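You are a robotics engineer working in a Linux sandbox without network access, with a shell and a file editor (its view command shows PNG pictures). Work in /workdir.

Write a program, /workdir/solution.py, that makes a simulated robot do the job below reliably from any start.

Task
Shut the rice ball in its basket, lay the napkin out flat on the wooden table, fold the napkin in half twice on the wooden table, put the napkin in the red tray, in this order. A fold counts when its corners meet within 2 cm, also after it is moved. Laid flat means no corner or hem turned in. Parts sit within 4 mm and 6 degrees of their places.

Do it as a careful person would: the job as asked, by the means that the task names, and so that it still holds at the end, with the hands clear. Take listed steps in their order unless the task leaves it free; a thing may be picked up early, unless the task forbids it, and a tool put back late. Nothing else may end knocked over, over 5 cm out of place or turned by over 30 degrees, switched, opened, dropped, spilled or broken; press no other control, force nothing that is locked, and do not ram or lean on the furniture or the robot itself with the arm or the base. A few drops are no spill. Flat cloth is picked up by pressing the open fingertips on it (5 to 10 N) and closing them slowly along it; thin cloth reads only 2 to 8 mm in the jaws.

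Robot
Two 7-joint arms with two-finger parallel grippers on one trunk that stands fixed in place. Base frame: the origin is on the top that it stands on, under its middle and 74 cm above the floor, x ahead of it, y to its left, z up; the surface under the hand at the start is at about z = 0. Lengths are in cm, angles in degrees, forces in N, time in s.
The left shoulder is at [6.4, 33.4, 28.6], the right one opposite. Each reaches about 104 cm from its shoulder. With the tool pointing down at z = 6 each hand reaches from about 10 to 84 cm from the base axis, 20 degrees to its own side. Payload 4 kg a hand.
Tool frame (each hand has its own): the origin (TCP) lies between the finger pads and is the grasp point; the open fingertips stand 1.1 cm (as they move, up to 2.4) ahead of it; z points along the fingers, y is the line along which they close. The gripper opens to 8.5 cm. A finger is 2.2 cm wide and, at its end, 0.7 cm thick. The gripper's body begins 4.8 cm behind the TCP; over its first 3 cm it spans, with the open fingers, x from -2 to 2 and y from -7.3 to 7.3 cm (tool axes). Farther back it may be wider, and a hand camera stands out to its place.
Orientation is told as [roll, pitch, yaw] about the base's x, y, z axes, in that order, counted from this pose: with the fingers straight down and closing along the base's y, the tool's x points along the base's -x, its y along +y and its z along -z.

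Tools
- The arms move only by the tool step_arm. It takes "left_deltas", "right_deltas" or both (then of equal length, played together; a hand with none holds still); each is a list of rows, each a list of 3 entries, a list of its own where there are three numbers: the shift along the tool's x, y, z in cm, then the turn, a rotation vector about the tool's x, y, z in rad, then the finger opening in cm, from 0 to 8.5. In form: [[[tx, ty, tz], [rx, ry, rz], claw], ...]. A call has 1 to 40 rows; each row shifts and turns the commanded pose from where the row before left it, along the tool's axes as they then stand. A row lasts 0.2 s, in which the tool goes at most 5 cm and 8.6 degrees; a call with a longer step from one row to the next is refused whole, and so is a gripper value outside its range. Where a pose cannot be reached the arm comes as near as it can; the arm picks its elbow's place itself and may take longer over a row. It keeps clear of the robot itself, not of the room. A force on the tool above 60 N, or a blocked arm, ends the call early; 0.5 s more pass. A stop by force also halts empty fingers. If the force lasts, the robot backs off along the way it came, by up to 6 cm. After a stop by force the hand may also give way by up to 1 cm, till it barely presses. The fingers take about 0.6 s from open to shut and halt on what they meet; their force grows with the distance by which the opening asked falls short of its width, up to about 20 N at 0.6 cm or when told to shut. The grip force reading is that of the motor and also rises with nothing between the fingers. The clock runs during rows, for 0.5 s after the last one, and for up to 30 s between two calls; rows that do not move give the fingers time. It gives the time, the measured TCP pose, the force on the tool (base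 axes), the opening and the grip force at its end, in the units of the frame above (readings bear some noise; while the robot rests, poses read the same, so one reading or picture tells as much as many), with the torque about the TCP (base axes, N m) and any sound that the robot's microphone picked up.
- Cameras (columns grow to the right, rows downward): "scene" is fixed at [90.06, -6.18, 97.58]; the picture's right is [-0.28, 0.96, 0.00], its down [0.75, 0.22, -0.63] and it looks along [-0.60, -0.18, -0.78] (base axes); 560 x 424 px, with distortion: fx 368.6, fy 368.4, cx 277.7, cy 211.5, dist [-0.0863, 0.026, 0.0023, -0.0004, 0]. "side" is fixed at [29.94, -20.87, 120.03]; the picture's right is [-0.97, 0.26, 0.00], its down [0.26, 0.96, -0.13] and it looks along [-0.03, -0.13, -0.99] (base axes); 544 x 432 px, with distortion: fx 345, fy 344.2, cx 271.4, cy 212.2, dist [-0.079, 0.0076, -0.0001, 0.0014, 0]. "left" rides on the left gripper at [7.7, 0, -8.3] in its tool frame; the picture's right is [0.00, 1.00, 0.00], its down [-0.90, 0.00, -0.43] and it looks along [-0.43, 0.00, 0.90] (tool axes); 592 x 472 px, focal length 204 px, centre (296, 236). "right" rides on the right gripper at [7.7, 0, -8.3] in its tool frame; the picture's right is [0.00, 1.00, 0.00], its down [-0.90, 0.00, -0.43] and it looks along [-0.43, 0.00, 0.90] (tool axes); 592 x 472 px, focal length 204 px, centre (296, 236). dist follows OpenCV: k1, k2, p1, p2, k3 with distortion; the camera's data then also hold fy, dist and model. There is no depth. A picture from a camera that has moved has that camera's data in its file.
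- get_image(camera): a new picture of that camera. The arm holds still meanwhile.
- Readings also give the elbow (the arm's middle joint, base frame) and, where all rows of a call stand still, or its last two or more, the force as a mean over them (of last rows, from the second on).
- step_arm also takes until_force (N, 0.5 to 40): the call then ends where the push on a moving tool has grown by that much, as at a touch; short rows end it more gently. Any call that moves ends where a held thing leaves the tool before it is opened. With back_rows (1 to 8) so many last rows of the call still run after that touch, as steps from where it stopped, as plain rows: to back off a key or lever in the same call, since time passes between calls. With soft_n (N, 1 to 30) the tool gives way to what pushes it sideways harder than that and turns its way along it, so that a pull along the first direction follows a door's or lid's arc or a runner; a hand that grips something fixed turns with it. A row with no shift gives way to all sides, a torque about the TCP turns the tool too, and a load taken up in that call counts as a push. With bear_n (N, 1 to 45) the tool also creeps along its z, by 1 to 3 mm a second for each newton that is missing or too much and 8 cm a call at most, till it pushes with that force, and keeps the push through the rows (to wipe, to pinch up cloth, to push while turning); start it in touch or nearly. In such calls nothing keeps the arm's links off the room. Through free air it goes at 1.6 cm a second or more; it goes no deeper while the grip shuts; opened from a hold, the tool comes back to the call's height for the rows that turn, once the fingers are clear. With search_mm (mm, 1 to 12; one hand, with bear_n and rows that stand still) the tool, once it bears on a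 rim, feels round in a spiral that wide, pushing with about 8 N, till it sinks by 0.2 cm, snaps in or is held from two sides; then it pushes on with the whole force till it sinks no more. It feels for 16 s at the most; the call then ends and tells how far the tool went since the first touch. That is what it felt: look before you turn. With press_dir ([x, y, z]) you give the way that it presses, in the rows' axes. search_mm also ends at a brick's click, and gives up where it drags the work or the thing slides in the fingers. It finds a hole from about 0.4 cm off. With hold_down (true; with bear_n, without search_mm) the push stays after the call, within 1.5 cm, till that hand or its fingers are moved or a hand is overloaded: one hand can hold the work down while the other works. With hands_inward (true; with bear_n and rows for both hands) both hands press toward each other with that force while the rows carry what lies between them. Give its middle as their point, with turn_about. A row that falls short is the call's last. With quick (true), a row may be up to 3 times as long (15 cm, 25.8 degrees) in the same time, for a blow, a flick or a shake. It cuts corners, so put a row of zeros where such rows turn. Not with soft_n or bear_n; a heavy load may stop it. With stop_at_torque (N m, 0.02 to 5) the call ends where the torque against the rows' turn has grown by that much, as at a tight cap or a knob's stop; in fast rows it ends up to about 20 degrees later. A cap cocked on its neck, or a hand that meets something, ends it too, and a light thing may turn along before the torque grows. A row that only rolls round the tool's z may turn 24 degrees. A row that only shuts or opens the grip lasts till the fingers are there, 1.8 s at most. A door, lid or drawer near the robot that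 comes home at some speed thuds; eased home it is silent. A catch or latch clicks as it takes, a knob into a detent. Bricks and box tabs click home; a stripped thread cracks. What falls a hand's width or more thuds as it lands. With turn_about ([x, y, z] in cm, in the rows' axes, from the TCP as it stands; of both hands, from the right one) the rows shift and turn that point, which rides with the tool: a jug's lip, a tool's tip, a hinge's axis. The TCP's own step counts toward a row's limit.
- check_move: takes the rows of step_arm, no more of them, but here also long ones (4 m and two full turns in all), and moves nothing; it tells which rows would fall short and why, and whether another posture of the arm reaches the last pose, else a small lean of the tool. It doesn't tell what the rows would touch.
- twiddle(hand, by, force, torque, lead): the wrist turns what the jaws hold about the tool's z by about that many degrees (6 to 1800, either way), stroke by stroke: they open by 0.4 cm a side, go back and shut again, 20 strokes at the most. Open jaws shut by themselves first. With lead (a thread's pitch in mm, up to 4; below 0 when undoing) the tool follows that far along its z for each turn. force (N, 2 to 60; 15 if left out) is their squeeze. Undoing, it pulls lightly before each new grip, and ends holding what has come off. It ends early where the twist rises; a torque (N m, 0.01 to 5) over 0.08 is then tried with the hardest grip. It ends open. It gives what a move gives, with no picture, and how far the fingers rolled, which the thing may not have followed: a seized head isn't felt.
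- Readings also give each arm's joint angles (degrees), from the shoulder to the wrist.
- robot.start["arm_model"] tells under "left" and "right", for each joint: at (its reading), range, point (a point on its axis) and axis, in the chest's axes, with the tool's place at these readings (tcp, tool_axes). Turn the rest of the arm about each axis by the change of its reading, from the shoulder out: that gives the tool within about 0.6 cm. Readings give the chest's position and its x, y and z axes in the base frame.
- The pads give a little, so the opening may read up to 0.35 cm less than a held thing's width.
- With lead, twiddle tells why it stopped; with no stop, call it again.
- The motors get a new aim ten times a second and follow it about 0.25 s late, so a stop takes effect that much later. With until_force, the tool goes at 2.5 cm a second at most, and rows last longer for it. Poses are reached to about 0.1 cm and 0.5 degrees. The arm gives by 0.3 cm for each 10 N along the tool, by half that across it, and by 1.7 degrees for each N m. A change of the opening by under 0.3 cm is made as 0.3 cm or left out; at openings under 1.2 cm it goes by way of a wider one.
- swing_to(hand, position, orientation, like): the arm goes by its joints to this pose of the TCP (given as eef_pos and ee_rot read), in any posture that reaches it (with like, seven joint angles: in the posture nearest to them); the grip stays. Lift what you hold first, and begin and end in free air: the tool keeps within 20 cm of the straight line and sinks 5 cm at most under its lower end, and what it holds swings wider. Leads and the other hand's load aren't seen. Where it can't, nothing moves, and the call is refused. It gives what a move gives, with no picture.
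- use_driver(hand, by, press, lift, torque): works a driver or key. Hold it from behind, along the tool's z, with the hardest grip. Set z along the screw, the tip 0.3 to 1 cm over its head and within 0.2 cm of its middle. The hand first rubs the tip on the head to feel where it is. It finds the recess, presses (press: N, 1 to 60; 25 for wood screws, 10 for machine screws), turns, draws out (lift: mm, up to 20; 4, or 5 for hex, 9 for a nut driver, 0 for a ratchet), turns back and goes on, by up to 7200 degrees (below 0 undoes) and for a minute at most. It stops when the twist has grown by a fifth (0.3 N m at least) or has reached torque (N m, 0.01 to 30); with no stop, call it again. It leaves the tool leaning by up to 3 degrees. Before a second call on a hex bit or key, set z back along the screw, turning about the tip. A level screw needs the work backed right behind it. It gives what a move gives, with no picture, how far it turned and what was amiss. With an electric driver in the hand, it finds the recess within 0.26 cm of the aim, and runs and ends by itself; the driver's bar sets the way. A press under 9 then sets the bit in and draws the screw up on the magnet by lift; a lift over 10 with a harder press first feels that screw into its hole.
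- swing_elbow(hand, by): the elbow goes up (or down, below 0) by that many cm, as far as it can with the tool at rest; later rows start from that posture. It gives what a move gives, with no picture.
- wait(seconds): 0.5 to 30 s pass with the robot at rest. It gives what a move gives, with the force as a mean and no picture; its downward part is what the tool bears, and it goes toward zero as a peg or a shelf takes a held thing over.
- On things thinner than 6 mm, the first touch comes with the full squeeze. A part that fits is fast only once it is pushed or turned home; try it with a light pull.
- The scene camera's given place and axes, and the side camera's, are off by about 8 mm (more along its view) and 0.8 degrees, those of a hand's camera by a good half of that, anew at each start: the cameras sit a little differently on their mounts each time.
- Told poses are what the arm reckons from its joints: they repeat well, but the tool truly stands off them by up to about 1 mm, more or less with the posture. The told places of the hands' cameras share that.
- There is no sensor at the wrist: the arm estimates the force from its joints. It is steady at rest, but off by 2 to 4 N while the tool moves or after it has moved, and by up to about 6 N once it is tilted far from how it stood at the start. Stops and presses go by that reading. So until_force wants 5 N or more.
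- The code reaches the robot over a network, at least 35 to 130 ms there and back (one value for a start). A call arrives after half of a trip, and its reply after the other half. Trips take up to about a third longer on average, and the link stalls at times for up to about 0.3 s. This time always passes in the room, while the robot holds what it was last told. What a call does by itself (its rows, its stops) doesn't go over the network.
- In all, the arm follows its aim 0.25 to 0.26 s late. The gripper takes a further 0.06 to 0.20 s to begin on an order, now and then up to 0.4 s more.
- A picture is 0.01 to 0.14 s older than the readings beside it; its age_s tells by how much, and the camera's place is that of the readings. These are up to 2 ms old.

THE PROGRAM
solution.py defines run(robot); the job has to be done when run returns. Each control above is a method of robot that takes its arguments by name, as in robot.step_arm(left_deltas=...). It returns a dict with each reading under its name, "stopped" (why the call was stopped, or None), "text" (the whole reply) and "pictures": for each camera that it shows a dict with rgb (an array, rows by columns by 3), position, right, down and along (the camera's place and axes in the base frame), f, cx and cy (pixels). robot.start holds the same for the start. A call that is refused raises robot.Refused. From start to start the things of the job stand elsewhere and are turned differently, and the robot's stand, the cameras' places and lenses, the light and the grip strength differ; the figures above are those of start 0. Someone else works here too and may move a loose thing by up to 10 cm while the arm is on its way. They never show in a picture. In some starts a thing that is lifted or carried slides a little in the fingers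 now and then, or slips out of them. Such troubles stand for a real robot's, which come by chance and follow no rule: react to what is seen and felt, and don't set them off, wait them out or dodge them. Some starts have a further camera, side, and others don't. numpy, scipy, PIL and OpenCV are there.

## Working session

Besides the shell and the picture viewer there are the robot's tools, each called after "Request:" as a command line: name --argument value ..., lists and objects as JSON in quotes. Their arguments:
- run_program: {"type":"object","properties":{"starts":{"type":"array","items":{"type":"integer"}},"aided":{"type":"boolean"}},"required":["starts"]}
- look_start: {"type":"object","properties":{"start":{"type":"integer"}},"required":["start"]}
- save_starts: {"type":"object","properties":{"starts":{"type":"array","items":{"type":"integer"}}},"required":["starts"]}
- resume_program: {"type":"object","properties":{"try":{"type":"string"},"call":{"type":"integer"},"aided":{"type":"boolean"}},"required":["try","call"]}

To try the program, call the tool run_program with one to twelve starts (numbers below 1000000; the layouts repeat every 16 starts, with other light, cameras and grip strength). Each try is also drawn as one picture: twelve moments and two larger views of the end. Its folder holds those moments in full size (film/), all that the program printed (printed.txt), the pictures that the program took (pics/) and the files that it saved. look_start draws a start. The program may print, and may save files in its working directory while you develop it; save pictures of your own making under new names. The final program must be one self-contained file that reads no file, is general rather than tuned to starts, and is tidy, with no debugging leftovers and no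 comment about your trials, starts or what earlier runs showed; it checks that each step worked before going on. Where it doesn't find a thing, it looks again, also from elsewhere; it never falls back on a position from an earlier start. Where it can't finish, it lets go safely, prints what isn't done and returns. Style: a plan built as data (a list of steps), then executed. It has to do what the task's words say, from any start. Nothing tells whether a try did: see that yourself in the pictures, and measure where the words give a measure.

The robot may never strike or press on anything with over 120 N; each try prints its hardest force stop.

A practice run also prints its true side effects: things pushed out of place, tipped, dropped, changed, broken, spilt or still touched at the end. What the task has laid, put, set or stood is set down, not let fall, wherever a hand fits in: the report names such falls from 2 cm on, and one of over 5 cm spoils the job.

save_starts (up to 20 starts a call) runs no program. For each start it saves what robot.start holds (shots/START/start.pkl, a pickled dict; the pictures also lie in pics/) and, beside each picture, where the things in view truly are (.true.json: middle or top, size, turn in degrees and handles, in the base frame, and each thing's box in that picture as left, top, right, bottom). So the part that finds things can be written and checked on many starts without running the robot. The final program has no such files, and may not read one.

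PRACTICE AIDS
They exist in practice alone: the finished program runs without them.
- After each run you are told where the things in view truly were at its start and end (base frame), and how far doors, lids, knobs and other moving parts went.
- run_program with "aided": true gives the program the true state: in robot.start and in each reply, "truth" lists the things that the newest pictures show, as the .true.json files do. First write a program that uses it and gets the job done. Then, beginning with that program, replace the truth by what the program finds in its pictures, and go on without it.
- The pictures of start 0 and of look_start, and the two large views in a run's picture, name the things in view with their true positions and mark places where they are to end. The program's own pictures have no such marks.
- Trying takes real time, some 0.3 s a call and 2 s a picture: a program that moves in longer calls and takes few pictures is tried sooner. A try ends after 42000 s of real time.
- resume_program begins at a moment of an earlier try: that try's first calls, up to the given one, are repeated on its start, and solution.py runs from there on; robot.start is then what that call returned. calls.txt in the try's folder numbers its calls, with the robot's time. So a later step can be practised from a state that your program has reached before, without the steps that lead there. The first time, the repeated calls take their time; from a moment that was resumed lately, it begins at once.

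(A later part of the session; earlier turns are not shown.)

```bash
cd /workdir && ls && ls src dev && wc -l src/* && cat dev/build.sh dev/sum.sh dev/full.py dev/hooks.py
```

```text
__pycache__
dev
mont.py
pics
runs
shots
solution.py
src
start0
summ.py
v
dev:
arm.py
build.sh
bv.sh
draw.py
e1.py
e10.py
e11.py
e12.py
e13.py
e14.py
e15.py
e16.py
e17.py
e18.py
e19.py
e2.py
e20.py
e3.py
e4.py
e5.py
e6.py
e7.py
e8.py
e9.py
full.py
hooks.py
k0.py
k1.py
last.sh
lg.sh
lib2.py
mock.py
pm.py
sum.sh
t1.py
t10.py
t2.py
t3.py
t4.py
t5.py
t6.py
t7.py
t8.py
t9.py
var.py
vis0.py
x0.py

src:
10_geometry.py
20_rig.py
30_views.py
32_things_view.py
35_cloth_view.py
36_weave_view.py
50_cloth_hands.py
60_job.py
65_basket.py
70_flatten.py
80_folds.py
90_plan.py
   85 src/10_geometry.py
  237 src/20_rig.py
  155 src/30_views.py
  112 src/32_things_view.py
   87 src/35_cloth_view.py
   88 src/36_weave_view.py
  127 src/50_cloth_hands.py
  138 src/60_job.py
  184 src/65_basket.py
  193 src/70_flatten.py
  122 src/80_folds.py
   54 src/90_plan.py
 1582 total
#!/bin/bash
# build.sh [experiment files]: src parts + dev hooks + experiment
cd /workdir; cat src/*.py dev/hooks.py dev/draw.py dev/arm.py "$@" > solution.py; python3 -m py_compile solution.py && python3 -m pyflakes solution.py 2>/dev/null | head
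#!/bin/bash
# sum.sh run pattern
for d in $(ls -d /workdir/runs/$1_start* | sort -V); do echo -n "${d##*start}: "; grep -E "$2" $d/log.txt | sed -E 's/^ +//; s/array//g' | cut -c1-${3:-70} | tr '\n' '|'; echo; done
def verdict(job,step,worked):
    if step.act is lay_out and not worked and job.layings>=4: raise Failed('dev: enough layings')
    if step.act is fold_again and job.cloth: return True
    return worked


# ---- dev overlay
import time as _time, json as _json, builtins as _b
_LOG=open('log.txt','a')
def log(*a):
    _LOG.write(' '.join(str(np.round(x,1).tolist()) if isinstance(x,np.ndarray) else ('%.2f'%x if isinstance(x,float) else str(x)) for x in a).replace(', ',',')+'\n'); _LOG.flush()
TRUTH={}
class Spy:
    def __init__(s,r):
        s.r=r; s.Refused=r.Refused; s.start=s.last=r.start; s.n=0; s.t0=_time.time(); s.keep(r.start)
    def keep(s,o):
        for x in o.get('truth') or []: TRUTH[x['name']]=x
    def __getattr__(s,name):
        f=getattr(s.r,name)
        def call(**kw):
            s.n+=1
            try: o=f(**kw)
            except s.Refused as e:
                log('#%d'%s.n,name,'REFUSED',str(e)[:200]); raise
            s.keep(o)
            if name=='get_image':
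                p=o['pictures'][kw['camera']]
                cv2.imwrite('p%03d_%s.png'%(s.n,kw['camera']),p['rgb'][...,::-1])
                _json.dump({'cam':{k:(v.tolist() if isinstance(v,np.ndarray) else v) for k,v in p.items() if k!='rgb'},'truth':TRUTH,'state':{k:v for k,v in getattr(s,'last',s.start).items() if k.startswith(('left_','right_'))}},open('p%03d_%s.json'%(s.n,kw['camera']),'w'))
                log('#%d'%s.n,'pic',kw['camera'])
            elif name!='check_move':
                s.last=o
                hs=[h for h in HANDS if h+'_deltas' in kw or kw.get('hand')==h]
                extra=[l for l in o['text'].split('\n') if not l.startswith(('left_','right_','chest','time_s','left joints','right joints'))]
                log('#%d t=%.1f %s'%(s.n,o['time_s'],name[:5]),*['%s %s %s g%.2f/%.0f F%s el%s j7=%.0f'%(h[0].upper(),np.round(o[h+'_eef_pos'],1).tolist(),np.round(o[h+'_ee_rot']).astype(int).tolist(),o[h+'_finger_gap'],o[h+'_grasp_force'],np.round(o[h+'_force']).astype(int).tolist(),np.round(o[h+'_elbow']).astype(int).tolist(),o[h+'_joint angles'][6]) for h in hs],'!! '+' / '.join(extra)[:260] if extra else '')
            return o
        return call
def nap(tag=''):
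    n=TRUTH.get('napkin')
    if n: log('   NAP',tag,n['own_corners'],n['lies_open'],'top',n['top_z'])
def own(): return np.array(TRUTH['napkin']['own_corners'],float)
LAY=[[42.8, -52.2], [45.5, -45.8], [43.6, -55.7], [45.6, -49.8], [45.1, -48.1], [50.1, -52.0], [46.8, -57.5], [46.9, -50.3], [43.1, -49.0], [47.6, -50.3], [46.6, -53.7], [43.1, -51.7], [50.1, -47.3], [44.1, -49.5], [44.6, -47.0], [50.4, -50.7]]
def layout():
    return int(np.argmin(np.linalg.norm(np.array(LAY)-TRUTH['rice basket']['centre'][:2],axis=1)))
def mismatch(tag):
    if 'napkin' in TRUTH:
        oc=own(); log('   MISS',tag,sorted(round(dist(oc[i],oc[j]),1) for i in range(4) for j in range(i)),'top',TRUTH['napkin']['top_z'],'open',TRUTH['napkin']['lies_open'])
SHOWN=[0]
def show(cl):
    SHOWN[0]+=1; nap('v%02d'%SHOWN[0])
    if cl is not None: cv2.imwrite('v%02d.png'%SHOWN[0],draw(cl,own() if 'napkin' in TRUTH else np.zeros((0,3))))
def resumed(robot,cal=True):
    robot=Spy(robot); job=Job(robot); T=TRUTH; job.rig.picture('scene'); tb=T['wooden table']['top']
    job.table=Table(tb[0]+39,tb[1]+69.5); job.tray=job.tray_home=Tray(np.array(T['red tray']['centre'][:2]),wrap(T['red tray']['yaw'],90))
    if cal is True:
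        job.rest('left'); calibrate(job,'right',(32,-42)); job.rest('right'); calibrate(job,'left',(32,-42)); log('MOUNTS',{h:m.round(2).tolist() for h,m in job.rig.mounts.items()})
    else: job.rig.mounts={h:np.array(m) for h,m in cal.items()}
    return job
def truth_of(name): return np.array(TRUTH.get({'rice ball':'sticky rice ball','lid':'woven lid','basket':'rice basket'}[name],{}).get('centre',[0,0])[:2])
def C(): return np.array(TRUTH['napkin']['centre'][:2])
```

```bash
cd /workdir && cat src/70_flatten.py src/50_cloth_hands.py
```

```text
# ---------------------------------------------------------------- laying the napkin out

CORNER_DEPTH = 1.3       # how far inside its tip a corner is taken
HEM_STEP = 9.0           # how far from a corner the crumpled napkin is taken by its hem


def find_napkin(job):
    """Looks at the napkin from straight above it; it is sought all over if need be."""
    for spot in [job.places["napkin"]] + job.lookouts() if "napkin" in job.places else job.lookouts():
        for _ in range(3):
            spot = np.clip(spot, (12.0, job.table.right + 12.0), (job.table.front - 10.0, 5.0))
            cloth = job.view_cloth(spot, 43.0 if spot[1] > -45.0 else 36.0, 26.0)
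            if cloth is None:
                break
            if dist(cloth.middle, spot) < 7.0:
                return cloth
            spot = cloth.middle
        if cloth:
            return cloth
    raise Failed("the napkin is not to be seen")


def take_corners(job, corners, way, cameras_out=False):
    """Squeezes each corner, given by its tip and the way into the cloth, between the fingertips.

    That draws in the hem, so each hand gives way toward the other as it closes. The hands
    are set so that they can go on to lay the cloth forward (way 1) or backward.
    """
    rig, grips = job.rig, {}
    for hand, (tip, inward) in corners.items():
        spot, yaw, side = tip + inward * CORNER_DEPTH, heading(inward), 1 if hand == "left" else -1
        if not cameras_out:
            path = [job.work_place + (ahead, side * NAPKIN / 2) for ahead in (-22.0, 22.0)]
            yaw = rig.pick_yaw(hand, spot, yaw, wrap(-side * (90.0 + 45.0 * way) - yaw), path)
        grips[hand] = rig.reachable(hand, spot, 0.0, yaw)
    hover(rig, grips, CORNER.opening, 10.0)
    for hand, (tip, _) in corners.items():
        cloth = job.cloth_below(hand)
        corner = cloth and cloth.corner_at(tip)
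        log('   CORNER', hand, tip, corner and (corner.tip - tip) * 10)  #DEV
        if corner:
            grips[hand] = grips[hand].shifted(corner.tip - tip)
        elif cloth is None or np.linalg.norm(cloth.outline - tip, axis=1).min() > 2.0:
            return False
    left, right = ((grips.get(h) or rig.pose(h)).tips[:2] for h in HANDS)
    give = unit(right - left) * 0.75 * (CORNER_DEPTH + FINGER_WIDTH / 2)
    return pinch(rig, grips, CORNER, {"left": give, "right": -give})


def lay_curtain(job, way):
    """Lets the napkin hang from the hem between the hands and lays it down, forward (way 1) or backward."""
    pair, run = Pair(job.rig, left=-45.0 * way, right=45.0 * way), NAPKIN + 4.5
    end = job.work_place + (way * (NAPKIN / 2 - 1.0), 0.0)
    pair.hang(end - (way * run, 0.0), NAPKIN + 0.5, -90.0, min(pair.width, 28.0))
    pair.tighten(NAPKIN - 1.8)
    pair.lay(way, run)


def corner_grip(cloth, point):
    """The tip and the way into the cloth at a corner of the outline, true or not."""
    corner = cloth.corner_at(point)
    if corner:
        return corner.tip, unit(corner.u + corner.v)
    near = cloth.mask & (np.linalg.norm(cloth.view.grid - point, axis=-1) < 5.0)
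    return point, unit(cloth.view.grid[near].mean(0) - point)


def lift_by_hem(job):
    """Takes the napkin by a hem, a little way from its best corner; gives whether that hem is blue, or None."""
    rig, cloth = job.rig, job.cloth
    line, choices = cloth.outline, []
    for corner in cloth.corners:
        at = np.linalg.norm(line - corner.tip, axis=1).argmin()
        for sense, hem, blue in ((1, corner.u, corner.blue[0]), (-1, corner.v, corner.blue[1])):
            middle, along = fit_line(line[(at + sense * (int(10 * HEM_STEP) + np.arange(-25, 25))) % len(line)])
            straight = (middle - corner.tip) @ hem - 2 * abs(cross(hem, middle - corner.tip)) + 5 * along @ hem
            inward = left_of(along) * sense
            spot = middle + inward * 1.8
            free = spot[1] > job.table.right + 9.0 and min(dist(spot, arm.base) for arm in rig.arms.values()) > 16.0
            choices.append((100 * free + 60 * corner.match + straight, spot, inward, blue))
    if not choices:
        choices = [(0.0, cloth.middle, toward(90.0), 0)]
    _, spot, inward, blue = max(choices, key=lambda choice: choice[0])
    grip = rig.reachable("right", spot, 0.0, rig.pick_yaw("right", spot, heading(inward)))
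    log('   Q', spot, 'blue', blue)  #DEV
    hover(rig, {"right": grip}, DEEP.opening, 6.0)
    return blue if pinch(rig, {"right": grip}, DEEP) else None


def trail_napkin(job):
    """Lets the napkin hang from the right hand and trails it over the table; gives the middle of the trail."""
    rig, held = job.rig, job.rig.pose("right")
    arm, start = rig.arms["right"], job.work_place + (-3.0, 10.0)
    arc = [arm.base + 28.0 * toward(bearing) for bearing in np.arange(arm.bearing(held.p), 10.0, 35.0)]
    places = arc or [held.p[:2]]
    yaws = np.linspace(held.yaw, 180.0, len(places) + 1)
    rig.go("right", held.shifted(z=17.0), *[pose(p, 50.0, yaw) for p, yaw in zip(places, yaws)],
           tip_pose(start, 44.0, 180.0), speed=4.5)
    rig.raise_elbow("right")
    nap('hang')  #DEV
    rig.go("right", *[tip_pose(start - (0.0, gone), height, 180.0) for gone, height in ((6, 39), (35, 11), (43, 8))],
           speed=3.0)
    return start - (0.0, 10.0)


def untangle(job):
    """Opens a crumpled napkin.

    Hung from a hem near one corner, its lowest point is the opposite corner. Stretched
    between the two and laid down, it shows a third corner, next to the second one.
    """
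    rig = job.rig
    blue = lift_by_hem(job)
    if blue is None:
        return
    trail = trail_napkin(job)
    job.places["napkin"] = trail - (0.0, 12.0)
    cloth = job.cloth_in(job.picture_over("left", trail, 30.0, 90.0), trail, 22.0)
    if cloth is None or not holding(rig, ["right"]):
        return
    held = rig.pose("right").tips[:2]
    far = max(cloth.outline, key=lambda point: dist(point, held))
    corner = next((c for c in cloth.corners if dist(c.tip, held) > dist(far, held) - 5.0), None)
    way = 1
    if corner and corner.blue[0] != corner.blue[1]:
        hem, other = (corner.u, corner.v) if corner.blue[0] != blue else (corner.v, corner.u)
        way = 1 if hem[0] < other[0] else -1
    log('   A', corner and corner.match, corner and corner.blue, 'way', way)  #DEV
    if not take_corners(job, {"left": corner_grip(cloth, corner.tip if corner else far)}, -way):
        return
    pair, run = Pair(rig, left=0.0), 31.0
    pair.hang(job.work_place + (-way * run / 2, 0.0), 30.0, -90.0, min(pair.width, 36.0))
    pair.tighten(42.0)
    pair.lay(way, run, 1.5)
    let_go(rig, ["right"])
    job.places["napkin"] = job.work_place
    cloth = job.cloth_in(job.picture_over("right", job.work_place - (0.0, 7.0), 38.0), job.work_place, 26.0)
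    if cloth is None or not holding(rig, ["left"]):
        return
    held = rig.pose("left").tips[:2]
    free = [c for c in cloth.corners if 22.0 < dist(c.tip, held) < 37.0 and min((held - c.tip) * (way, 1)) > 10.0]
    log('   D', [(round(c.match, 2), c.blue) for c in free])  #DEV
    if free and take_corners(job, {"right": corner_grip(cloth, free[0].tip)}, -way):
        lay_curtain(job, -way)


def best_hem(job):
    """The side of the outline whose ends look most like true corners, by the hand that is to take each end."""
    cloth, choices = job.cloth, []
    quad = cloth.quad()
    matches = [corner.match if corner else 0.2 for corner in map(cloth.corner_at, quad)]
    for i in range(4):
        for left, right in ((i, i - 1), (i - 1, i)):
            length = dist(quad[left], quad[right])
            near = min(dist(quad[k], job.rig.arms[h].base) for h, k in zip(HANDS, (left, right)))
            lengthwise = abs(unit(quad[left] - quad[right])[0])
            if 22.0 < length < NAPKIN + 2.5 and quad[left][1] > quad[right][1] - 12.0 and near > 14.0:
                worth = 2 * min(matches[left], matches[right]) + matches[left] + matches[right]
                choices.append((worth + 0.05 * length - 0.3 * lengthwise + 0.005 * min(near, 30.0), left, right))
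    log('   HEMS', np.array(matches) * 10, quad, choices and max(choices))  #DEV
    return dict(zip(HANDS, quad[list(max(choices)[1:])])) if choices else None


def lay_again(job, ends):
    """Takes the napkin by the ends of a hem and lays it down anew, so that the rest is brushed out."""
    way = 1 if cross(ends["right"] - ends["left"], job.cloth.middle - ends["left"]) < 0 else -1
    if take_corners(job, {hand: corner_grip(job.cloth, end) for hand, end in ends.items()}, way):
        job.places["napkin"] = job.work_place
        lay_curtain(job, way)


def lies_flat(job):
    cloth = job.cloth
    log('   FLAT? area %.3f' % (cloth.area / NAPKIN ** 2), 'marks', len(Weave(cloth).marks), 'spread', Weave(cloth).spread_out(), 'off', cloth.middle - job.work_place, TRUTH.get('napkin', {}).get('lies_open'))  #DEV
    return cloth.area > 0.94 * NAPKIN ** 2 and dist(cloth.middle, job.work_place) < 6.0 and Weave(cloth).spread_out()


def lay_out(job):
    """One more attempt at opening the napkin, by the way that fits how it lies."""
    if job.cloth is None:
        find_napkin(job)
    job.layings += 1
    half_open = job.cloth.area > (0.6 if job.layings % 3 else 0.8) * NAPKIN ** 2
    ends = best_hem(job) if half_open and dist(job.cloth.middle, job.work_place) < 14.0 else None
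    if ends:
        lay_again(job, ends)
    else:
        untangle(job)
    drop_cloth(job.rig)
    find_napkin(job)
    return lies_flat(job)


# ---------------------------------------------------------------- handling cloth

EMPTY, JAMMED = 0.08, 0.45      # the jaws read less with no cloth, and more with a crumple in them

# The opening at the start of a pinch, how hard the fingertips bear on the cloth, and the steps in which they close.
Pinch = namedtuple("Pinch", "opening press step")
DEEP = Pinch(5.0, 9.0, 0.6)
FINE = Pinch(3.2, 13.0, 0.33)
EDGE = Pinch(4.0, 8.0, 0.4)
CORNER = Pinch(6.0, 6.0, 0.5)


def holding(rig, hands):
    return all(rig.gap(h) > EMPTY for h in hands)


def hover(rig, grips, opening, height=2.5):
    return rig.travel_all({h: g.shifted(z=height) for h, g in grips.items()}, gap=opening)


def touch_down(rig, grips, opening):
    """Brings the fingertips just above the cloth; gives what each hand's force reads there."""
    shorter = 1.3 * (opening / 8.5) ** 3
    rig.sweep({h: [g.shifted(z=0.4 - shorter)] for h, g in grips.items()}, 2.5, gap=opening)
    return {h: float(np.clip(rig.force(h)[2], -2.0, 5.0)) for h in grips}


def pinch(rig, grips, kind, drifts=None):
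    """From above: presses the open fingertips down and closes them, while each hand moves by its drift.

    The jaws shut fully only when they are off the table, so it ends with a slight lift.
    """
    bias = touch_down(rig, grips, kind.opening)
    force = kind.press + float(np.mean(list(bias.values())))
    gaps = [*np.arange(kind.opening - kind.step, 1.19, -kind.step), 0.0]
    rig.fingers(grips, [kind.opening] * 5, bear_n=force)
    rig.fingers(grips, gaps, drifts, bear_n=force)
    rig.fingers(grips, [0.0], bear_n=force)
    rig.sweep({h: [rig.pose(h).shifted(z=0.5)] for h in grips}, 0.6)
    log('   PINCH', [rig.gap(h) for h in grips], 'bias', list(bias.values())); nap('pinched')  #DEV
    return holding(rig, grips)


def stroke(rig, spots, shift):
    """Presses the fingertips lightly on the cloth and draws it along the table."""
    hover(rig, spots, 2.0)
    force = 4.0 + float(np.mean(list(touch_down(rig, spots, 2.0).values())))
    rig.fingers(spots, [2.0] * 3, bear_n=force)
    rig.play(rig.rows({h: [rig.pose(h).shifted(shift)] for h in spots}, 1.5), bear_n=force)
    rig.rise(spots, 6.0)
    nap('stroked')  #DEV


def let_go(rig, hands):
    rig.fingers(hands, [2.0, 3.5, 5.0])
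    rig.rise(hands)


def drop_cloth(rig):
    """Lowers whatever cloth is in the jaws to the table, lets go of it and leaves both hands in free air."""
    hands = [h for h in HANDS if rig.asked[h] < 1.0]
    high = {h: [rig.reachable(h, rig.pose(h).tips, 1.5, rig.pose(h).yaw, level=False)] for h in hands
            if holding(rig, [h]) and rig.pose(h).tips[2] > 2.5}
    if high:
        rig.sweep(high, 2.5, until_force=8.0)
    if hands:
        let_go(rig, hands)


class Pair:
    """Both hands, with the cloth hanging from the line between them.

    The line's heading runs from the left hand to the right one. A hand keeps its angle
    to that line, unless it is given the angle that it is to take.
    """

    def __init__(self, rig, **angles):
        self.rig = rig
        self.measure()
        self.yaws = {h: rig.pose(h).yaw - self.line for h in HANDS}
        for hand, angle in angles.items():
            self.yaws[hand] += wrap(angle - self.yaws[hand], 180.0)

    def measure(self):
        a, b = (self.rig.pose(h).tips for h in HANDS)
        self.middle, self.height = (a + b)[:2] / 2, (a + b)[2] / 2
        self.line, self.width = wrap(heading(b - a) + 90.0) - 90.0, dist(a, b)

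    def poses(self, middle, height, line=None, width=None):
        line, width = self.line if line is None else line, width or self.width
        return {h: self.rig.reachable(h, middle - side * toward(line) * width / 2, height, line + self.yaws[h], level=False)
                for h, side in zip(HANDS, (1, -1))}

    def sweep(self, stations, speed, **options):
        arrived = self.rig.sweep({h: [poses[h] for poses in stations] for h in HANDS}, speed, **options)
        self.measure()
        return arrived

    def hang(self, middle, height, line, width):
        """Lifts the cloth and carries it to where it is to be laid from."""
        stations = [{h: self.rig.pose(h).shifted(z=0.12 * height) for h in HANDS}]
        for moved, risen, widened in ((0.3, 0.6, 0.5), (0.7, 0.95, 1.0), (1.0, 1.0, 1.0)):
            stations.append(self.poses(self.middle + (middle - self.middle) * moved, height * risen,
                                       self.line + (line - self.line) * moved,
                                       self.width + (width - self.width) * widened))
        arrived = self.sweep(stations, 3.5)
        for hand in HANDS:
            self.rig.raise_elbow(hand)
        nap('hung')  #DEV
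        return arrived

    def tighten(self, most):
        """Draws the hands apart till the cloth is taut between them."""
        self.sweep([self.poses(self.middle, self.height, width=most)], 0.4, until_force=6.0)
        log('   TIGHT to', self.width, 'most', most, str(self.rig.state['stopped'])[:30], [self.rig.gap(h) for h in HANDS])  #DEV
        if self.rig.state["stopped"]:
            self.width -= 1.0

    def lay(self, way, run, end=0.3, speed=3.0):
        """Brushes the hanging hem over the table and lays the rest down after it, to the line's left (1) or right."""
        ahead, top = left_of(toward(self.line)) * way, self.height
        path = ((5.0, top - 2.8), ((run + 3.5) / 2, (top + end) / 2 - 0.3), (run - 1.5, end + 2.2), (run, end))
        arrived = self.sweep([self.poses(self.middle + ahead * gone, height) for gone, height in path], speed)
        nap('laid')  #DEV
        return arrived
```

```bash
cd /workdir && cat src/10_geometry.py src/20_rig.py src/30_views.py
```

```text
from collections import namedtuple

import cv2
import numpy as np
from scipy.ndimage import gaussian_filter1d, maximum_filter1d
from scipy.optimize import least_squares
from scipy.spatial.transform import Rotation

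# ---------------------------------------------------------------- geometry

HANDS = ("left", "right")
TOOL_DOWN = np.diag([-1.0, 1.0, -1.0])
CAMERA_ON_TOOL = np.array([7.7, 0.0, -8.3])
WRIST_TO_TCP = 31.0
SHUT_TIP = 2.45          # how far the shut fingertips stand ahead of the TCP
FINGER_WIDTH = 2.2
FINGER_THICKNESS = 0.7
FINGERTIP_EDGES = np.array([[-1.1, 0.0, 1.1], [0.96, 0.0, 1.1]])     # of the open jaws, far from the camera and near it


class Failed(Exception):
    """A step cannot be finished."""


def unit(v):
    v = np.asarray(v, float)
    return v / (np.linalg.norm(v) + 1e-12)


def dist(a, b):
    return float(np.linalg.norm(np.asarray(a, float) - np.asarray(b, float)))


def heading(v):
    return float(np.degrees(np.arctan2(v[1], v[0])))


def toward(degrees):
    return np.array([np.cos(np.radians(degrees)), np.sin(np.radians(degrees))])


def left_of(v):
    return np.array([-v[1], v[0]])


def cross(a, b):
    return a[..., 0] * b[..., 1] - a[..., 1] * b[..., 0]


def wrap(angle, period=360.0):
    return (angle + period / 2) % period - period / 2


class Pose(namedtuple("Pose", "p yaw lean")):
    """TCP place, heading, and the fingers' lean as a level vector in degrees."""

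    @property
    def axes(self):
        tip = Rotation.from_rotvec([self.lean[1], -self.lean[0], 0.0], degrees=True)
        return (tip * Rotation.from_euler("z", self.yaw, degrees=True)).as_matrix() @ TOOL_DOWN

    @property
    def camera(self):
        return self.p + self.axes @ CAMERA_ON_TOOL

    @property
    def tips(self):
        return self.p + self.axes[:, 2] * SHUT_TIP

    def shifted(self, xy=(0.0, 0.0), z=0.0):
        return self._replace(p=self.p + np.r_[xy, z])

    def at_height(self, z):
        return self._replace(p=np.r_[self.p[:2], z])


def pose(xy, z, yaw, lean=(0.0, 0.0)):
    return Pose(np.r_[np.asarray(xy, float)[:2], z], float(yaw), np.asarray(lean, float))


def tip_pose(xy, height, yaw, lean=(0.0, 0.0)):
    """The pose that has the shut fingertips over xy, that high above the table."""
    at = pose(xy, height, yaw, lean)
    edge = FINGER_WIDTH / 2 * abs(at.axes[2, 0]) + FINGER_THICKNESS * abs(at.axes[2, 1])
    return at._replace(p=at.p - at.axes[:, 2] * SHUT_TIP + [0.0, 0.0, edge])


# ---------------------------------------------------------------- the arms

class Arm:
    """Kinematics of one arm, from the model that the robot reports."""

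    def __init__(self, start, hand):
        model = start["arm_model"][hand]
        origin, frame = np.array(start["chest position"]), np.array(start["chest axes"])
        self.zero = np.array(model["at"], float)
        self.points = origin + np.array(model["point"]) @ frame
        self.axes = np.array([unit(a) for a in np.array(model["axis"]) @ frame])
        self.tcp = origin + np.array(model["tcp"]) @ frame
        self.tool = (np.array(model["tool_axes"]) @ frame).T
        self.base = self.points[0, :2]
        self.shoulder = np.r_[self.base, self.points[1, 2]]

    def forward(self, joints):
        turn, shift = np.eye(3), np.zeros(3)
        steps = Rotation.from_rotvec(self.axes * (joints - self.zero)[:, None], degrees=True)
        for step, point in zip(steps.as_matrix(), self.points):
            shift = shift + turn @ (point - step @ point)
            turn = turn @ step
        return turn @ self.tcp + shift, turn @ self.tool

    def bearing(self, p):
        return heading(np.asarray(p)[:2] - self.base)

    def unwind(self, at):
        """The same pose, its heading counted within the range of the last joint."""
        bearing = self.bearing(at.p - at.axes[:, 2] * WRIST_TO_TCP)
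        return at._replace(yaw=bearing + (at.yaw - bearing) % 360.0)

    def wrist_room(self, at):
        """Degrees left before the last joint's stop; the heading is taken as it is counted."""
        bearing = self.bearing(at.p - at.axes[:, 2] * WRIST_TO_TCP)
        return 175.0 - abs(at.yaw - bearing - 180.0)

    def cramped(self, at):
        """Whether the wrist is too near the shoulder, or the elbow swings out toward the wall on the left."""
        out = at.p - at.axes[:, 2] * WRIST_TO_TCP - self.shoulder
        far, upper, fore = np.linalg.norm(out), dist(*self.points[[1, 3]]), dist(*self.points[[3, 5]])
        rise = np.arcsin(out[2] / far) + np.arccos(np.clip((upper ** 2 + far ** 2 - fore ** 2) / (2 * upper * far), -1, 1))
        elbow = self.base + unit(out[:2]) * upper * np.cos(rise)
        return far < 25.5 or elbow[1] > abs(self.base[1]) + 1.5

    def upright_posture(self, at):
        """Joint angles for a pose with the elbow straight above the line to the hand."""
        at = self.unwind(at)
        sense = self.axes[0, 2]
        bearing = self.bearing(at.p)
        guess = [sense * bearing, 25.0, 95.0, 0.0, 60.0, sense * (at.yaw - bearing - 180.0)]
        goal = at.axes

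        def miss(free):
            p, axes = self.forward(np.insert(free, 2, 0.0))
            return np.r_[p - at.p, 20.0 * Rotation.from_matrix(axes @ goal.T).as_rotvec()]

        return np.insert(least_squares(miss, guess, max_nfev=30).x, 2, 0.0)


class Rig:
    """Moves the hands through poses in the base frame and keeps the last readings."""

    def __init__(self, robot):
        self.robot = robot
        self.state = robot.start
        self.arms = {h: Arm(robot.start, h) for h in HANDS}
        self.asked = {h: min(8.5, self.gap(h)) if self.gap(h) > 1.0 else 0.0 for h in HANDS}
        self.mounts = {h: np.zeros(3) for h in HANDS}

    def gap(self, hand):
        return self.state[hand + "_finger_gap"]

    def force(self, hand):
        return np.array(self.state.get(hand + "_mean force", self.state[hand + "_force"]))

    def pose(self, hand):
        turn = Rotation.from_euler("xyz", self.state[hand + "_ee_rot"], degrees=True)
        down = turn.apply([0.0, 0.0, -1.0])
        lean = unit(down[:2]) * np.degrees(np.arccos(np.clip(-down[2], -1.0, 1.0)))
        level = Rotation.from_rotvec([lean[1], -lean[0], 0.0], degrees=True).inv() * turn
        at = Pose(np.array(self.state[hand + "_eef_pos"], float), heading(level.apply([1, 0, 0])), lean)
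        arm = self.arms[hand]
        counted = arm.bearing(at.p) + 180.0 + arm.axes[0, 2] * self.state[hand + "_joint angles"][6]
        return at._replace(yaw=counted + wrap(at.yaw - counted))

    def picture(self, camera):
        picture = self.robot.get_image(camera=camera)["pictures"][camera]
        if camera not in HANDS: return picture  #DEV
        return dict(remounted(picture, self.mounts[camera]), gap=self.gap(camera))

    def wait(self, seconds):
        self.state = self.robot.wait(seconds=seconds)

    def play(self, rows, **options):
        """Runs rows for one or both hands; tells whether they ran without a stop."""
        count = len(next(iter(rows.values())))
        for i in range(0, count, 40):
            part = {h + "_deltas": r[i:i + 40] for h, r in rows.items()}
            self.state = self.robot.step_arm(**part, **options)
            if self.state["stopped"]:
                return False
        return True

    def fingers(self, hands, gaps, drifts=None, **options):
        """Steps the fingers through the given openings; a hand with a drift moves that far in step with them."""
        rows = {}
        for hand in hands:
            steps = np.zeros((len(gaps), 3))
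            if drifts and hand in drifts:
                shares = np.diff([self.asked[hand], *gaps]) / (gaps[-1] - self.asked[hand])
                steps = np.outer(shares, self.pose(hand).axes.T @ np.r_[drifts[hand], 0.0])
            rows[hand] = [[step.tolist(), [0.0] * 3, float(gap)] for step, gap in zip(steps, gaps)]
            self.asked[hand] = float(gaps[-1])
        return self.play(rows, **options)

    def rows(self, ways, speed):
        """Rows along waypoints, in step for all hands given and eased at both ends."""
        knots = {h: np.array([np.r_[w.p, w.yaw, w.lean] for w in [self.pose(h), *map(self.arms[h].unwind, way)]])
                 for h, way in ways.items()}
        legs = 1e-3
        for k in knots.values():
            d = np.diff(k, axis=0)
            shift = np.linalg.norm(d[:, :3], axis=1) / speed
            turn = np.linalg.norm(d[:, 3:], axis=1) / 8.0
            legs = np.maximum(legs, np.maximum(shift, turn))
        marks = np.r_[0.0, np.cumsum(legs)]
        count = 1
        while True:
            pace = np.minimum(np.minimum(np.arange(count), np.arange(count)[::-1]) + 1, 3) / 3.0
            if pace.sum() >= marks[-1]:
                break
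            count += 1
        along = np.r_[0.0, np.cumsum(pace)] / pace.sum() * marks[-1]
        rows = {}
        for hand, k in knots.items():
            line = np.array([np.interp(along, marks, column) for column in k.T]).T
            poses = [Pose(v[:3], v[3], v[4:]) for v in line]
            rows[hand] = [[(a.axes.T @ (b.p - a.p)).tolist(),
                           Rotation.from_matrix(a.axes.T @ b.axes).as_rotvec().tolist(),
                           self.asked[hand]] for a, b in zip(poses, poses[1:])]
        return rows

    def arrived(self, hand, goal):
        now = self.pose(hand)
        return dist(now.p, goal.p) < 1.0 and np.trace(now.axes.T @ goal.axes) > 2.99

    def sweep(self, ways, speed=4.0, gap=None, **options):
        """Moves through waypoints (speed in cm a row); tells whether the hands arrived."""
        if gap is not None:
            self.asked.update({h: float(gap) for h in ways})
        self.play(self.rows(ways, speed), **options)
        return all(self.arrived(h, way[-1]) for h, way in ways.items())

    def go(self, hand, *way, **options):
        return self.sweep({hand: way}, **options)

    def elbow_sag(self, hand):
        """How far the elbow stands off the upright plane through shoulder and wrist."""
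        arm, now = self.arms[hand], self.pose(hand)
        out = unit((now.p - now.axes[:, 2] * WRIST_TO_TCP)[:2] - arm.base)
        return abs(cross(out, np.array(self.state[hand + "_elbow"][:2]) - arm.base))

    def raise_elbow(self, hand):
        if self.elbow_sag(hand) > 9.0:
            self.state = self.robot.swing_elbow(hand=hand, by=20.0)

    def travel(self, hand, goal, gap=None, over=14.0):
        """Takes an empty hand to a pose through free air, with its elbow upright."""
        arm, now = self.arms[hand], self.pose(hand)
        goal = arm.unwind(goal)
        top = goal.at_height(max(goal.p[2], over))
        way = [now.at_height(over)] if now.p[2] < over - 1.0 else []
        if abs(top.yaw - now.yaw) > 100.0 or self.elbow_sag(hand) > 12.0:
            if way:
                self.go(hand, *way)
            way = []
            turn = Rotation.from_matrix(top.axes @ TOOL_DOWN).as_euler("xyz", degrees=True)
            try:
                self.state = self.robot.swing_to(hand=hand, position=top.p.tolist(), orientation=turn.tolist(),
                                                 like=arm.upright_posture(top).tolist())
            except self.robot.Refused:
                pass
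        return self.go(hand, *way, top, goal, speed=4.8, gap=gap)

    def travel_all(self, goals, gap=None, over=10.0):
        """Takes empty hands to their poses: together where the way is plain, else one after the other."""
        goals = {h: self.arms[h].unwind(g) for h, g in goals.items()}
        plain = all(abs(g.yaw - self.pose(h).yaw) <= 100.0 and self.elbow_sag(h) <= 12.0 for h, g in goals.items())
        if plain and len(goals) > 1:
            ways = {h: [at.at_height(max(over, at.p[2])) for at in (self.pose(h), g)] + [g] for h, g in goals.items()}
            if self.sweep(ways, 4.8, gap=gap):
                return True
        return all([self.travel(h, g, gap=gap, over=over) for h, g in goals.items()])

    def rise(self, hands, by=9.0):
        self.sweep({h: [self.pose(h).shifted(z=by)] for h in hands})

    def pick_yaw(self, hand, xy, yaw, turn=0.0, later=()):
        """The heading or its opposite, whichever leaves the wrist room, also after a turn at the later places."""
        arm, now = self.arms[hand], self.pose(hand).yaw

        def worth(choice):
            first = arm.unwind(pose(xy, 5.0, choice))
            rooms = [arm.wrist_room(at) for at in [first] + [pose(place, 5.0, first.yaw + turn) for place in later]]
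            return min(*rooms, 45.0) - 0.05 * abs(first.yaw - now), first.yaw

        return max(worth(yaw), worth(yaw + 180.0))[1]

    def reachable(self, hand, xy, height, yaw, level=True):
        """A fingertip pose that leans, if need be, to keep the wrist off the arm's own column.

        With level, it leans only so that both open fingertips stay equally high.
        """
        arm = self.arms[hand]
        way = unit(arm.base - np.asarray(xy)[:2])
        if level:
            way = toward(yaw) * np.sign(way @ toward(yaw))
        for lean in range(0, 31, 2):
            at = tip_pose(xy, height, yaw, way * lean)
            if not arm.cramped(at):
                break
        return at

    def free_yaw(self, hand, xy, multiple=1):
        """The heading nearest to the present one that leaves the wrist room over xy."""
        arm, now = self.arms[hand], self.pose(hand).yaw
        free = [yaw for yaw in range(-180, 541, multiple) if arm.wrist_room(pose(xy, 5.0, yaw)) > 35.0]
        return min(free, key=lambda yaw: abs(yaw - now))

    def look_pose(self, hand, xy, height, yaw=None, lean=5.0):
        """The pose that has the hand's camera at that height over xy."""
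        yaw = self.free_yaw(hand, xy) if yaw is None else yaw
        at = pose(xy, height, yaw, -lean * toward(yaw))
        return at._replace(p=at.p - at.axes @ CAMERA_ON_TOOL)


# ---------------------------------------------------------------- pictures

def camera_axes(picture):
    return np.array([picture["right"], picture["down"], picture["along"]], float)


def project(picture, points):
    """Pixels of points in the base frame."""
    q = (np.asarray(points, float) - picture["position"]) @ camera_axes(picture).T
    depth = np.maximum(q[..., 2], 1e-3)
    x, y = q[..., 0] / depth, q[..., 1] / depth
    if "dist" in picture:
        k1, k2, p1, p2, k3 = picture["dist"]
        r2 = np.minimum(x * x + y * y, 2.0)
        k = 1 + r2 * (k1 + r2 * (k2 + r2 * k3))
        x, y = (x * k + 2 * p1 * x * y + p2 * (r2 + 2 * x * x),
                y * k + p1 * (r2 + 2 * y * y) + 2 * p2 * x * y)
    return np.stack([picture["f"] * x + picture["cx"],
                     picture.get("fy", picture["f"]) * y + picture["cy"]], -1)


def remounted(picture, shift):
    """The picture with its camera shifted in the camera's own axes."""
    return dict(picture, position=picture["position"] + shift @ camera_axes(picture))


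def mount_error(picture, at, gap):
    """How far a hand camera truly stands off its told place, in its own axes.

    It is read from the dark shapes of the wide open fingertips in front of bare wood.
    """
    left, top = int(picture["cx"]) - 120, int(picture["cy"]) + 10
    light = cv2.resize(picture["rgb"][top:top + 70, left:left + 240].mean(-1), None, fx=4, fy=4,
                       interpolation=cv2.INTER_CUBIC)
    parts = cv2.connectedComponents((light < 0.7 * np.median(light[:, 320:640])).astype(np.uint8))[1]
    columns, rows = [], []
    for foot, inner in ((parts[-1, :300], np.max), (parts[-1, -300:], np.min)):
        if not foot.any():
            return None
        down, across = np.nonzero(parts == np.bincount(foot[foot > 0]).argmax())
        columns.append((inner(across) / 4 + left - picture["cx"]) / picture["f"])
        rows.append((down.min() / 4 + top - picture["cy"]) / picture["f"])
    if not 0.55 < columns[1] - columns[0] < 0.85 or abs(rows[1] - rows[0]) > 0.015:
        return None
    far, near = (at.p + FINGERTIP_EDGES @ at.axes.T - picture["position"]) @ camera_axes(picture).T
    ahead = far[2] - gap / (columns[1] - columns[0])
    return np.array([far[0] - np.mean(columns) * (far[2] - ahead), near[1] - np.mean(rows) * (near[2] - ahead), ahead])


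def behind_gripper(picture, pixels):
    """Whether the hand's own fingers or body cover these pixels of its camera."""
    out = abs(pixels[..., 0] - picture["cx"]) / picture["f"] - picture["gap"] / 24.6
    down = (pixels[..., 1] - picture["cy"]) / picture["f"] - 0.05 - 0.007 * picture["gap"]
    return (down > 0.35) | ((down > 0.0) & (out > -0.05 - 0.2 * down) & (out < 0.18 + 1.5 * down))


def sample(image, pixels):
    pixels = np.asarray(pixels, np.float32)
    flat = pixels.reshape(-1, pixels.shape[-2], 2) if pixels.ndim > 2 else pixels.reshape(1, -1, 2)
    values = cv2.remap(image, flat[..., 0], flat[..., 1], cv2.INTER_LINEAR, borderMode=cv2.BORDER_REPLICATE)
    return values.reshape(pixels.shape[:-1] + image.shape[2:])


class TopView:
    """A picture redrawn as seen from straight above, for what lies at one height."""

    def __init__(self, picture, centre, half, z=0.1, step=0.1):
        self.picture, self.step = picture, step
        self.origin = np.asarray(centre, float)[:2] - half
        rows, columns = np.mgrid[0:int(2 * half / step), 0:int(2 * half / step)]
        self.grid = self.origin + np.stack([rows, columns], -1) * step
        pixels = project(picture, np.dstack([self.grid, np.full(rows.shape, z)])).astype(np.float32)
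        height, width = picture["rgb"].shape[:2]
        self.seen = ((pixels > 0) & (pixels < [width - 1, height - 1])).all(-1) & ~behind_gripper(picture, pixels)
        self.rgb = cv2.remap(picture["rgb"], pixels[..., 0], pixels[..., 1], cv2.INTER_CUBIC,
                             borderMode=cv2.BORDER_REPLICATE)
        smooth = cv2.GaussianBlur(self.rgb.astype(np.float32), (0, 0), 1.0) + 6.0
        self.light = smooth.mean(-1)
        self.warmth = np.log(smooth[..., 0] / smooth[..., 2])
        self.redness = np.log(smooth[..., 0] / smooth[..., 1])

    def place(self, pixels):
        return self.origin + np.asarray(pixels, float)[..., ::-1] * self.step

    def pixels(self, places):
        return ((np.asarray(places, float)[..., :2] - self.origin) / self.step)[..., ::-1]

    def at(self, image, places):
        return sample(image.astype(np.float32), self.pixels(places))

    def morph(self, mask, operation, radius):
        disc = cv2.getStructuringElement(cv2.MORPH_ELLIPSE, (2 * max(1, round(radius / self.step)) + 1,) * 2)
        return cv2.morphologyEx(mask.astype(np.uint8), operation, disc) > 0

    def distance_from(self, mask):
        return cv2.distanceTransform((~mask).astype(np.uint8), cv2.DIST_L2, 5) * self.step

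    def band(self, inner, outer):
        """A kernel that averages over a ring, and the angle of each of its cells."""
        reach = int(outer / self.step) + 1
        x, y = np.mgrid[-reach:reach + 1, -reach:reach + 1] * self.step
        weight = np.clip(np.minimum(np.hypot(x, y) - inner, outer - np.hypot(x, y)) / self.step + 0.5, 0, 1)
        return weight / weight.sum(), np.arctan2(y, x)

    def mean(self, image, inner, outer):
        return cv2.filter2D(image.astype(np.float32), -1, self.band(inner, outer)[0])

    def roundness(self, inner, outer):
        """From -1 to 1, how well the edges in a ring around each place run along that ring."""
        slopes = np.array([np.gradient(layer, self.step) for layer in (np.log(self.light), self.warmth)])
        xx, yy, xy = ((slopes[:, i] * slopes[:, k]).sum(0) for i, k in ((0, 0), (1, 1), (0, 1)))
        weight, angle = self.band(inner, outer)
        power = (xx + yy + 0.05) / np.maximum(self.seen, 1e-6)
        return (cv2.filter2D((xx - yy) / power, -1, weight * np.cos(2 * angle))
                + cv2.filter2D(2 * xy / power, -1, weight * np.sin(2 * angle)))

    def peak(self, score, least):
        """The middle of the highest hill of the score, if it is that high."""
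        if score.max() < least:
            return None
        top = self.grid.reshape(-1, 2)[score.argmax()]
        weight = np.maximum(score - 0.8 * score.max(), 0) * (np.linalg.norm(self.grid - top, axis=-1) < 0.8)
        return (self.grid * weight[..., None]).sum((0, 1)) / weight.sum()

    def outline(self, mask):
        """The border of the mask's largest part, anticlockwise, a point every millimetre."""
        contours = cv2.findContours(mask.astype(np.uint8), cv2.RETR_EXTERNAL, cv2.CHAIN_APPROX_NONE)[0]
        points = self.place(max(contours, key=cv2.contourArea)[:, 0])
        if cross(points, np.roll(points, -1, 0)).sum() < 0:
            points = points[::-1]
        points = gaussian_filter1d(points, 1.5, axis=0, mode="wrap")
        points = np.vstack([points, points[:1]])
        run = np.r_[0.0, np.cumsum(np.linalg.norm(np.diff(points, axis=0), axis=1))]
        marks = np.arange(0.0, run[-1], 0.1)
        return np.c_[np.interp(marks, run, points[:, 0]), np.interp(marks, run, points[:, 1])]


def filled_part(mask, weights):
    """The connected part of the mask that holds most of the weights, holes filled."""
    count, labels = cv2.connectedComponents(mask.astype(np.uint8))
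    part = np.zeros(mask.shape, np.uint8)
    if count > 1:
        best = 1 + np.argmax(np.bincount(labels.ravel(), weights.ravel(), count)[1:])
        contours = cv2.findContours((labels == best).astype(np.uint8), cv2.RETR_EXTERNAL, cv2.CHAIN_APPROX_NONE)[0]
        cv2.drawContours(part, contours, -1, 1, -1)
    return part > 0


def fit_line(points):
    """A point on the line through the points, and its direction from first to last."""
    middle = points.mean(0)
    way = np.linalg.svd(points - middle, full_matrices=False)[2][0]
    return middle, way if way @ (points[-1] - points[0]) > 0 else -way
```

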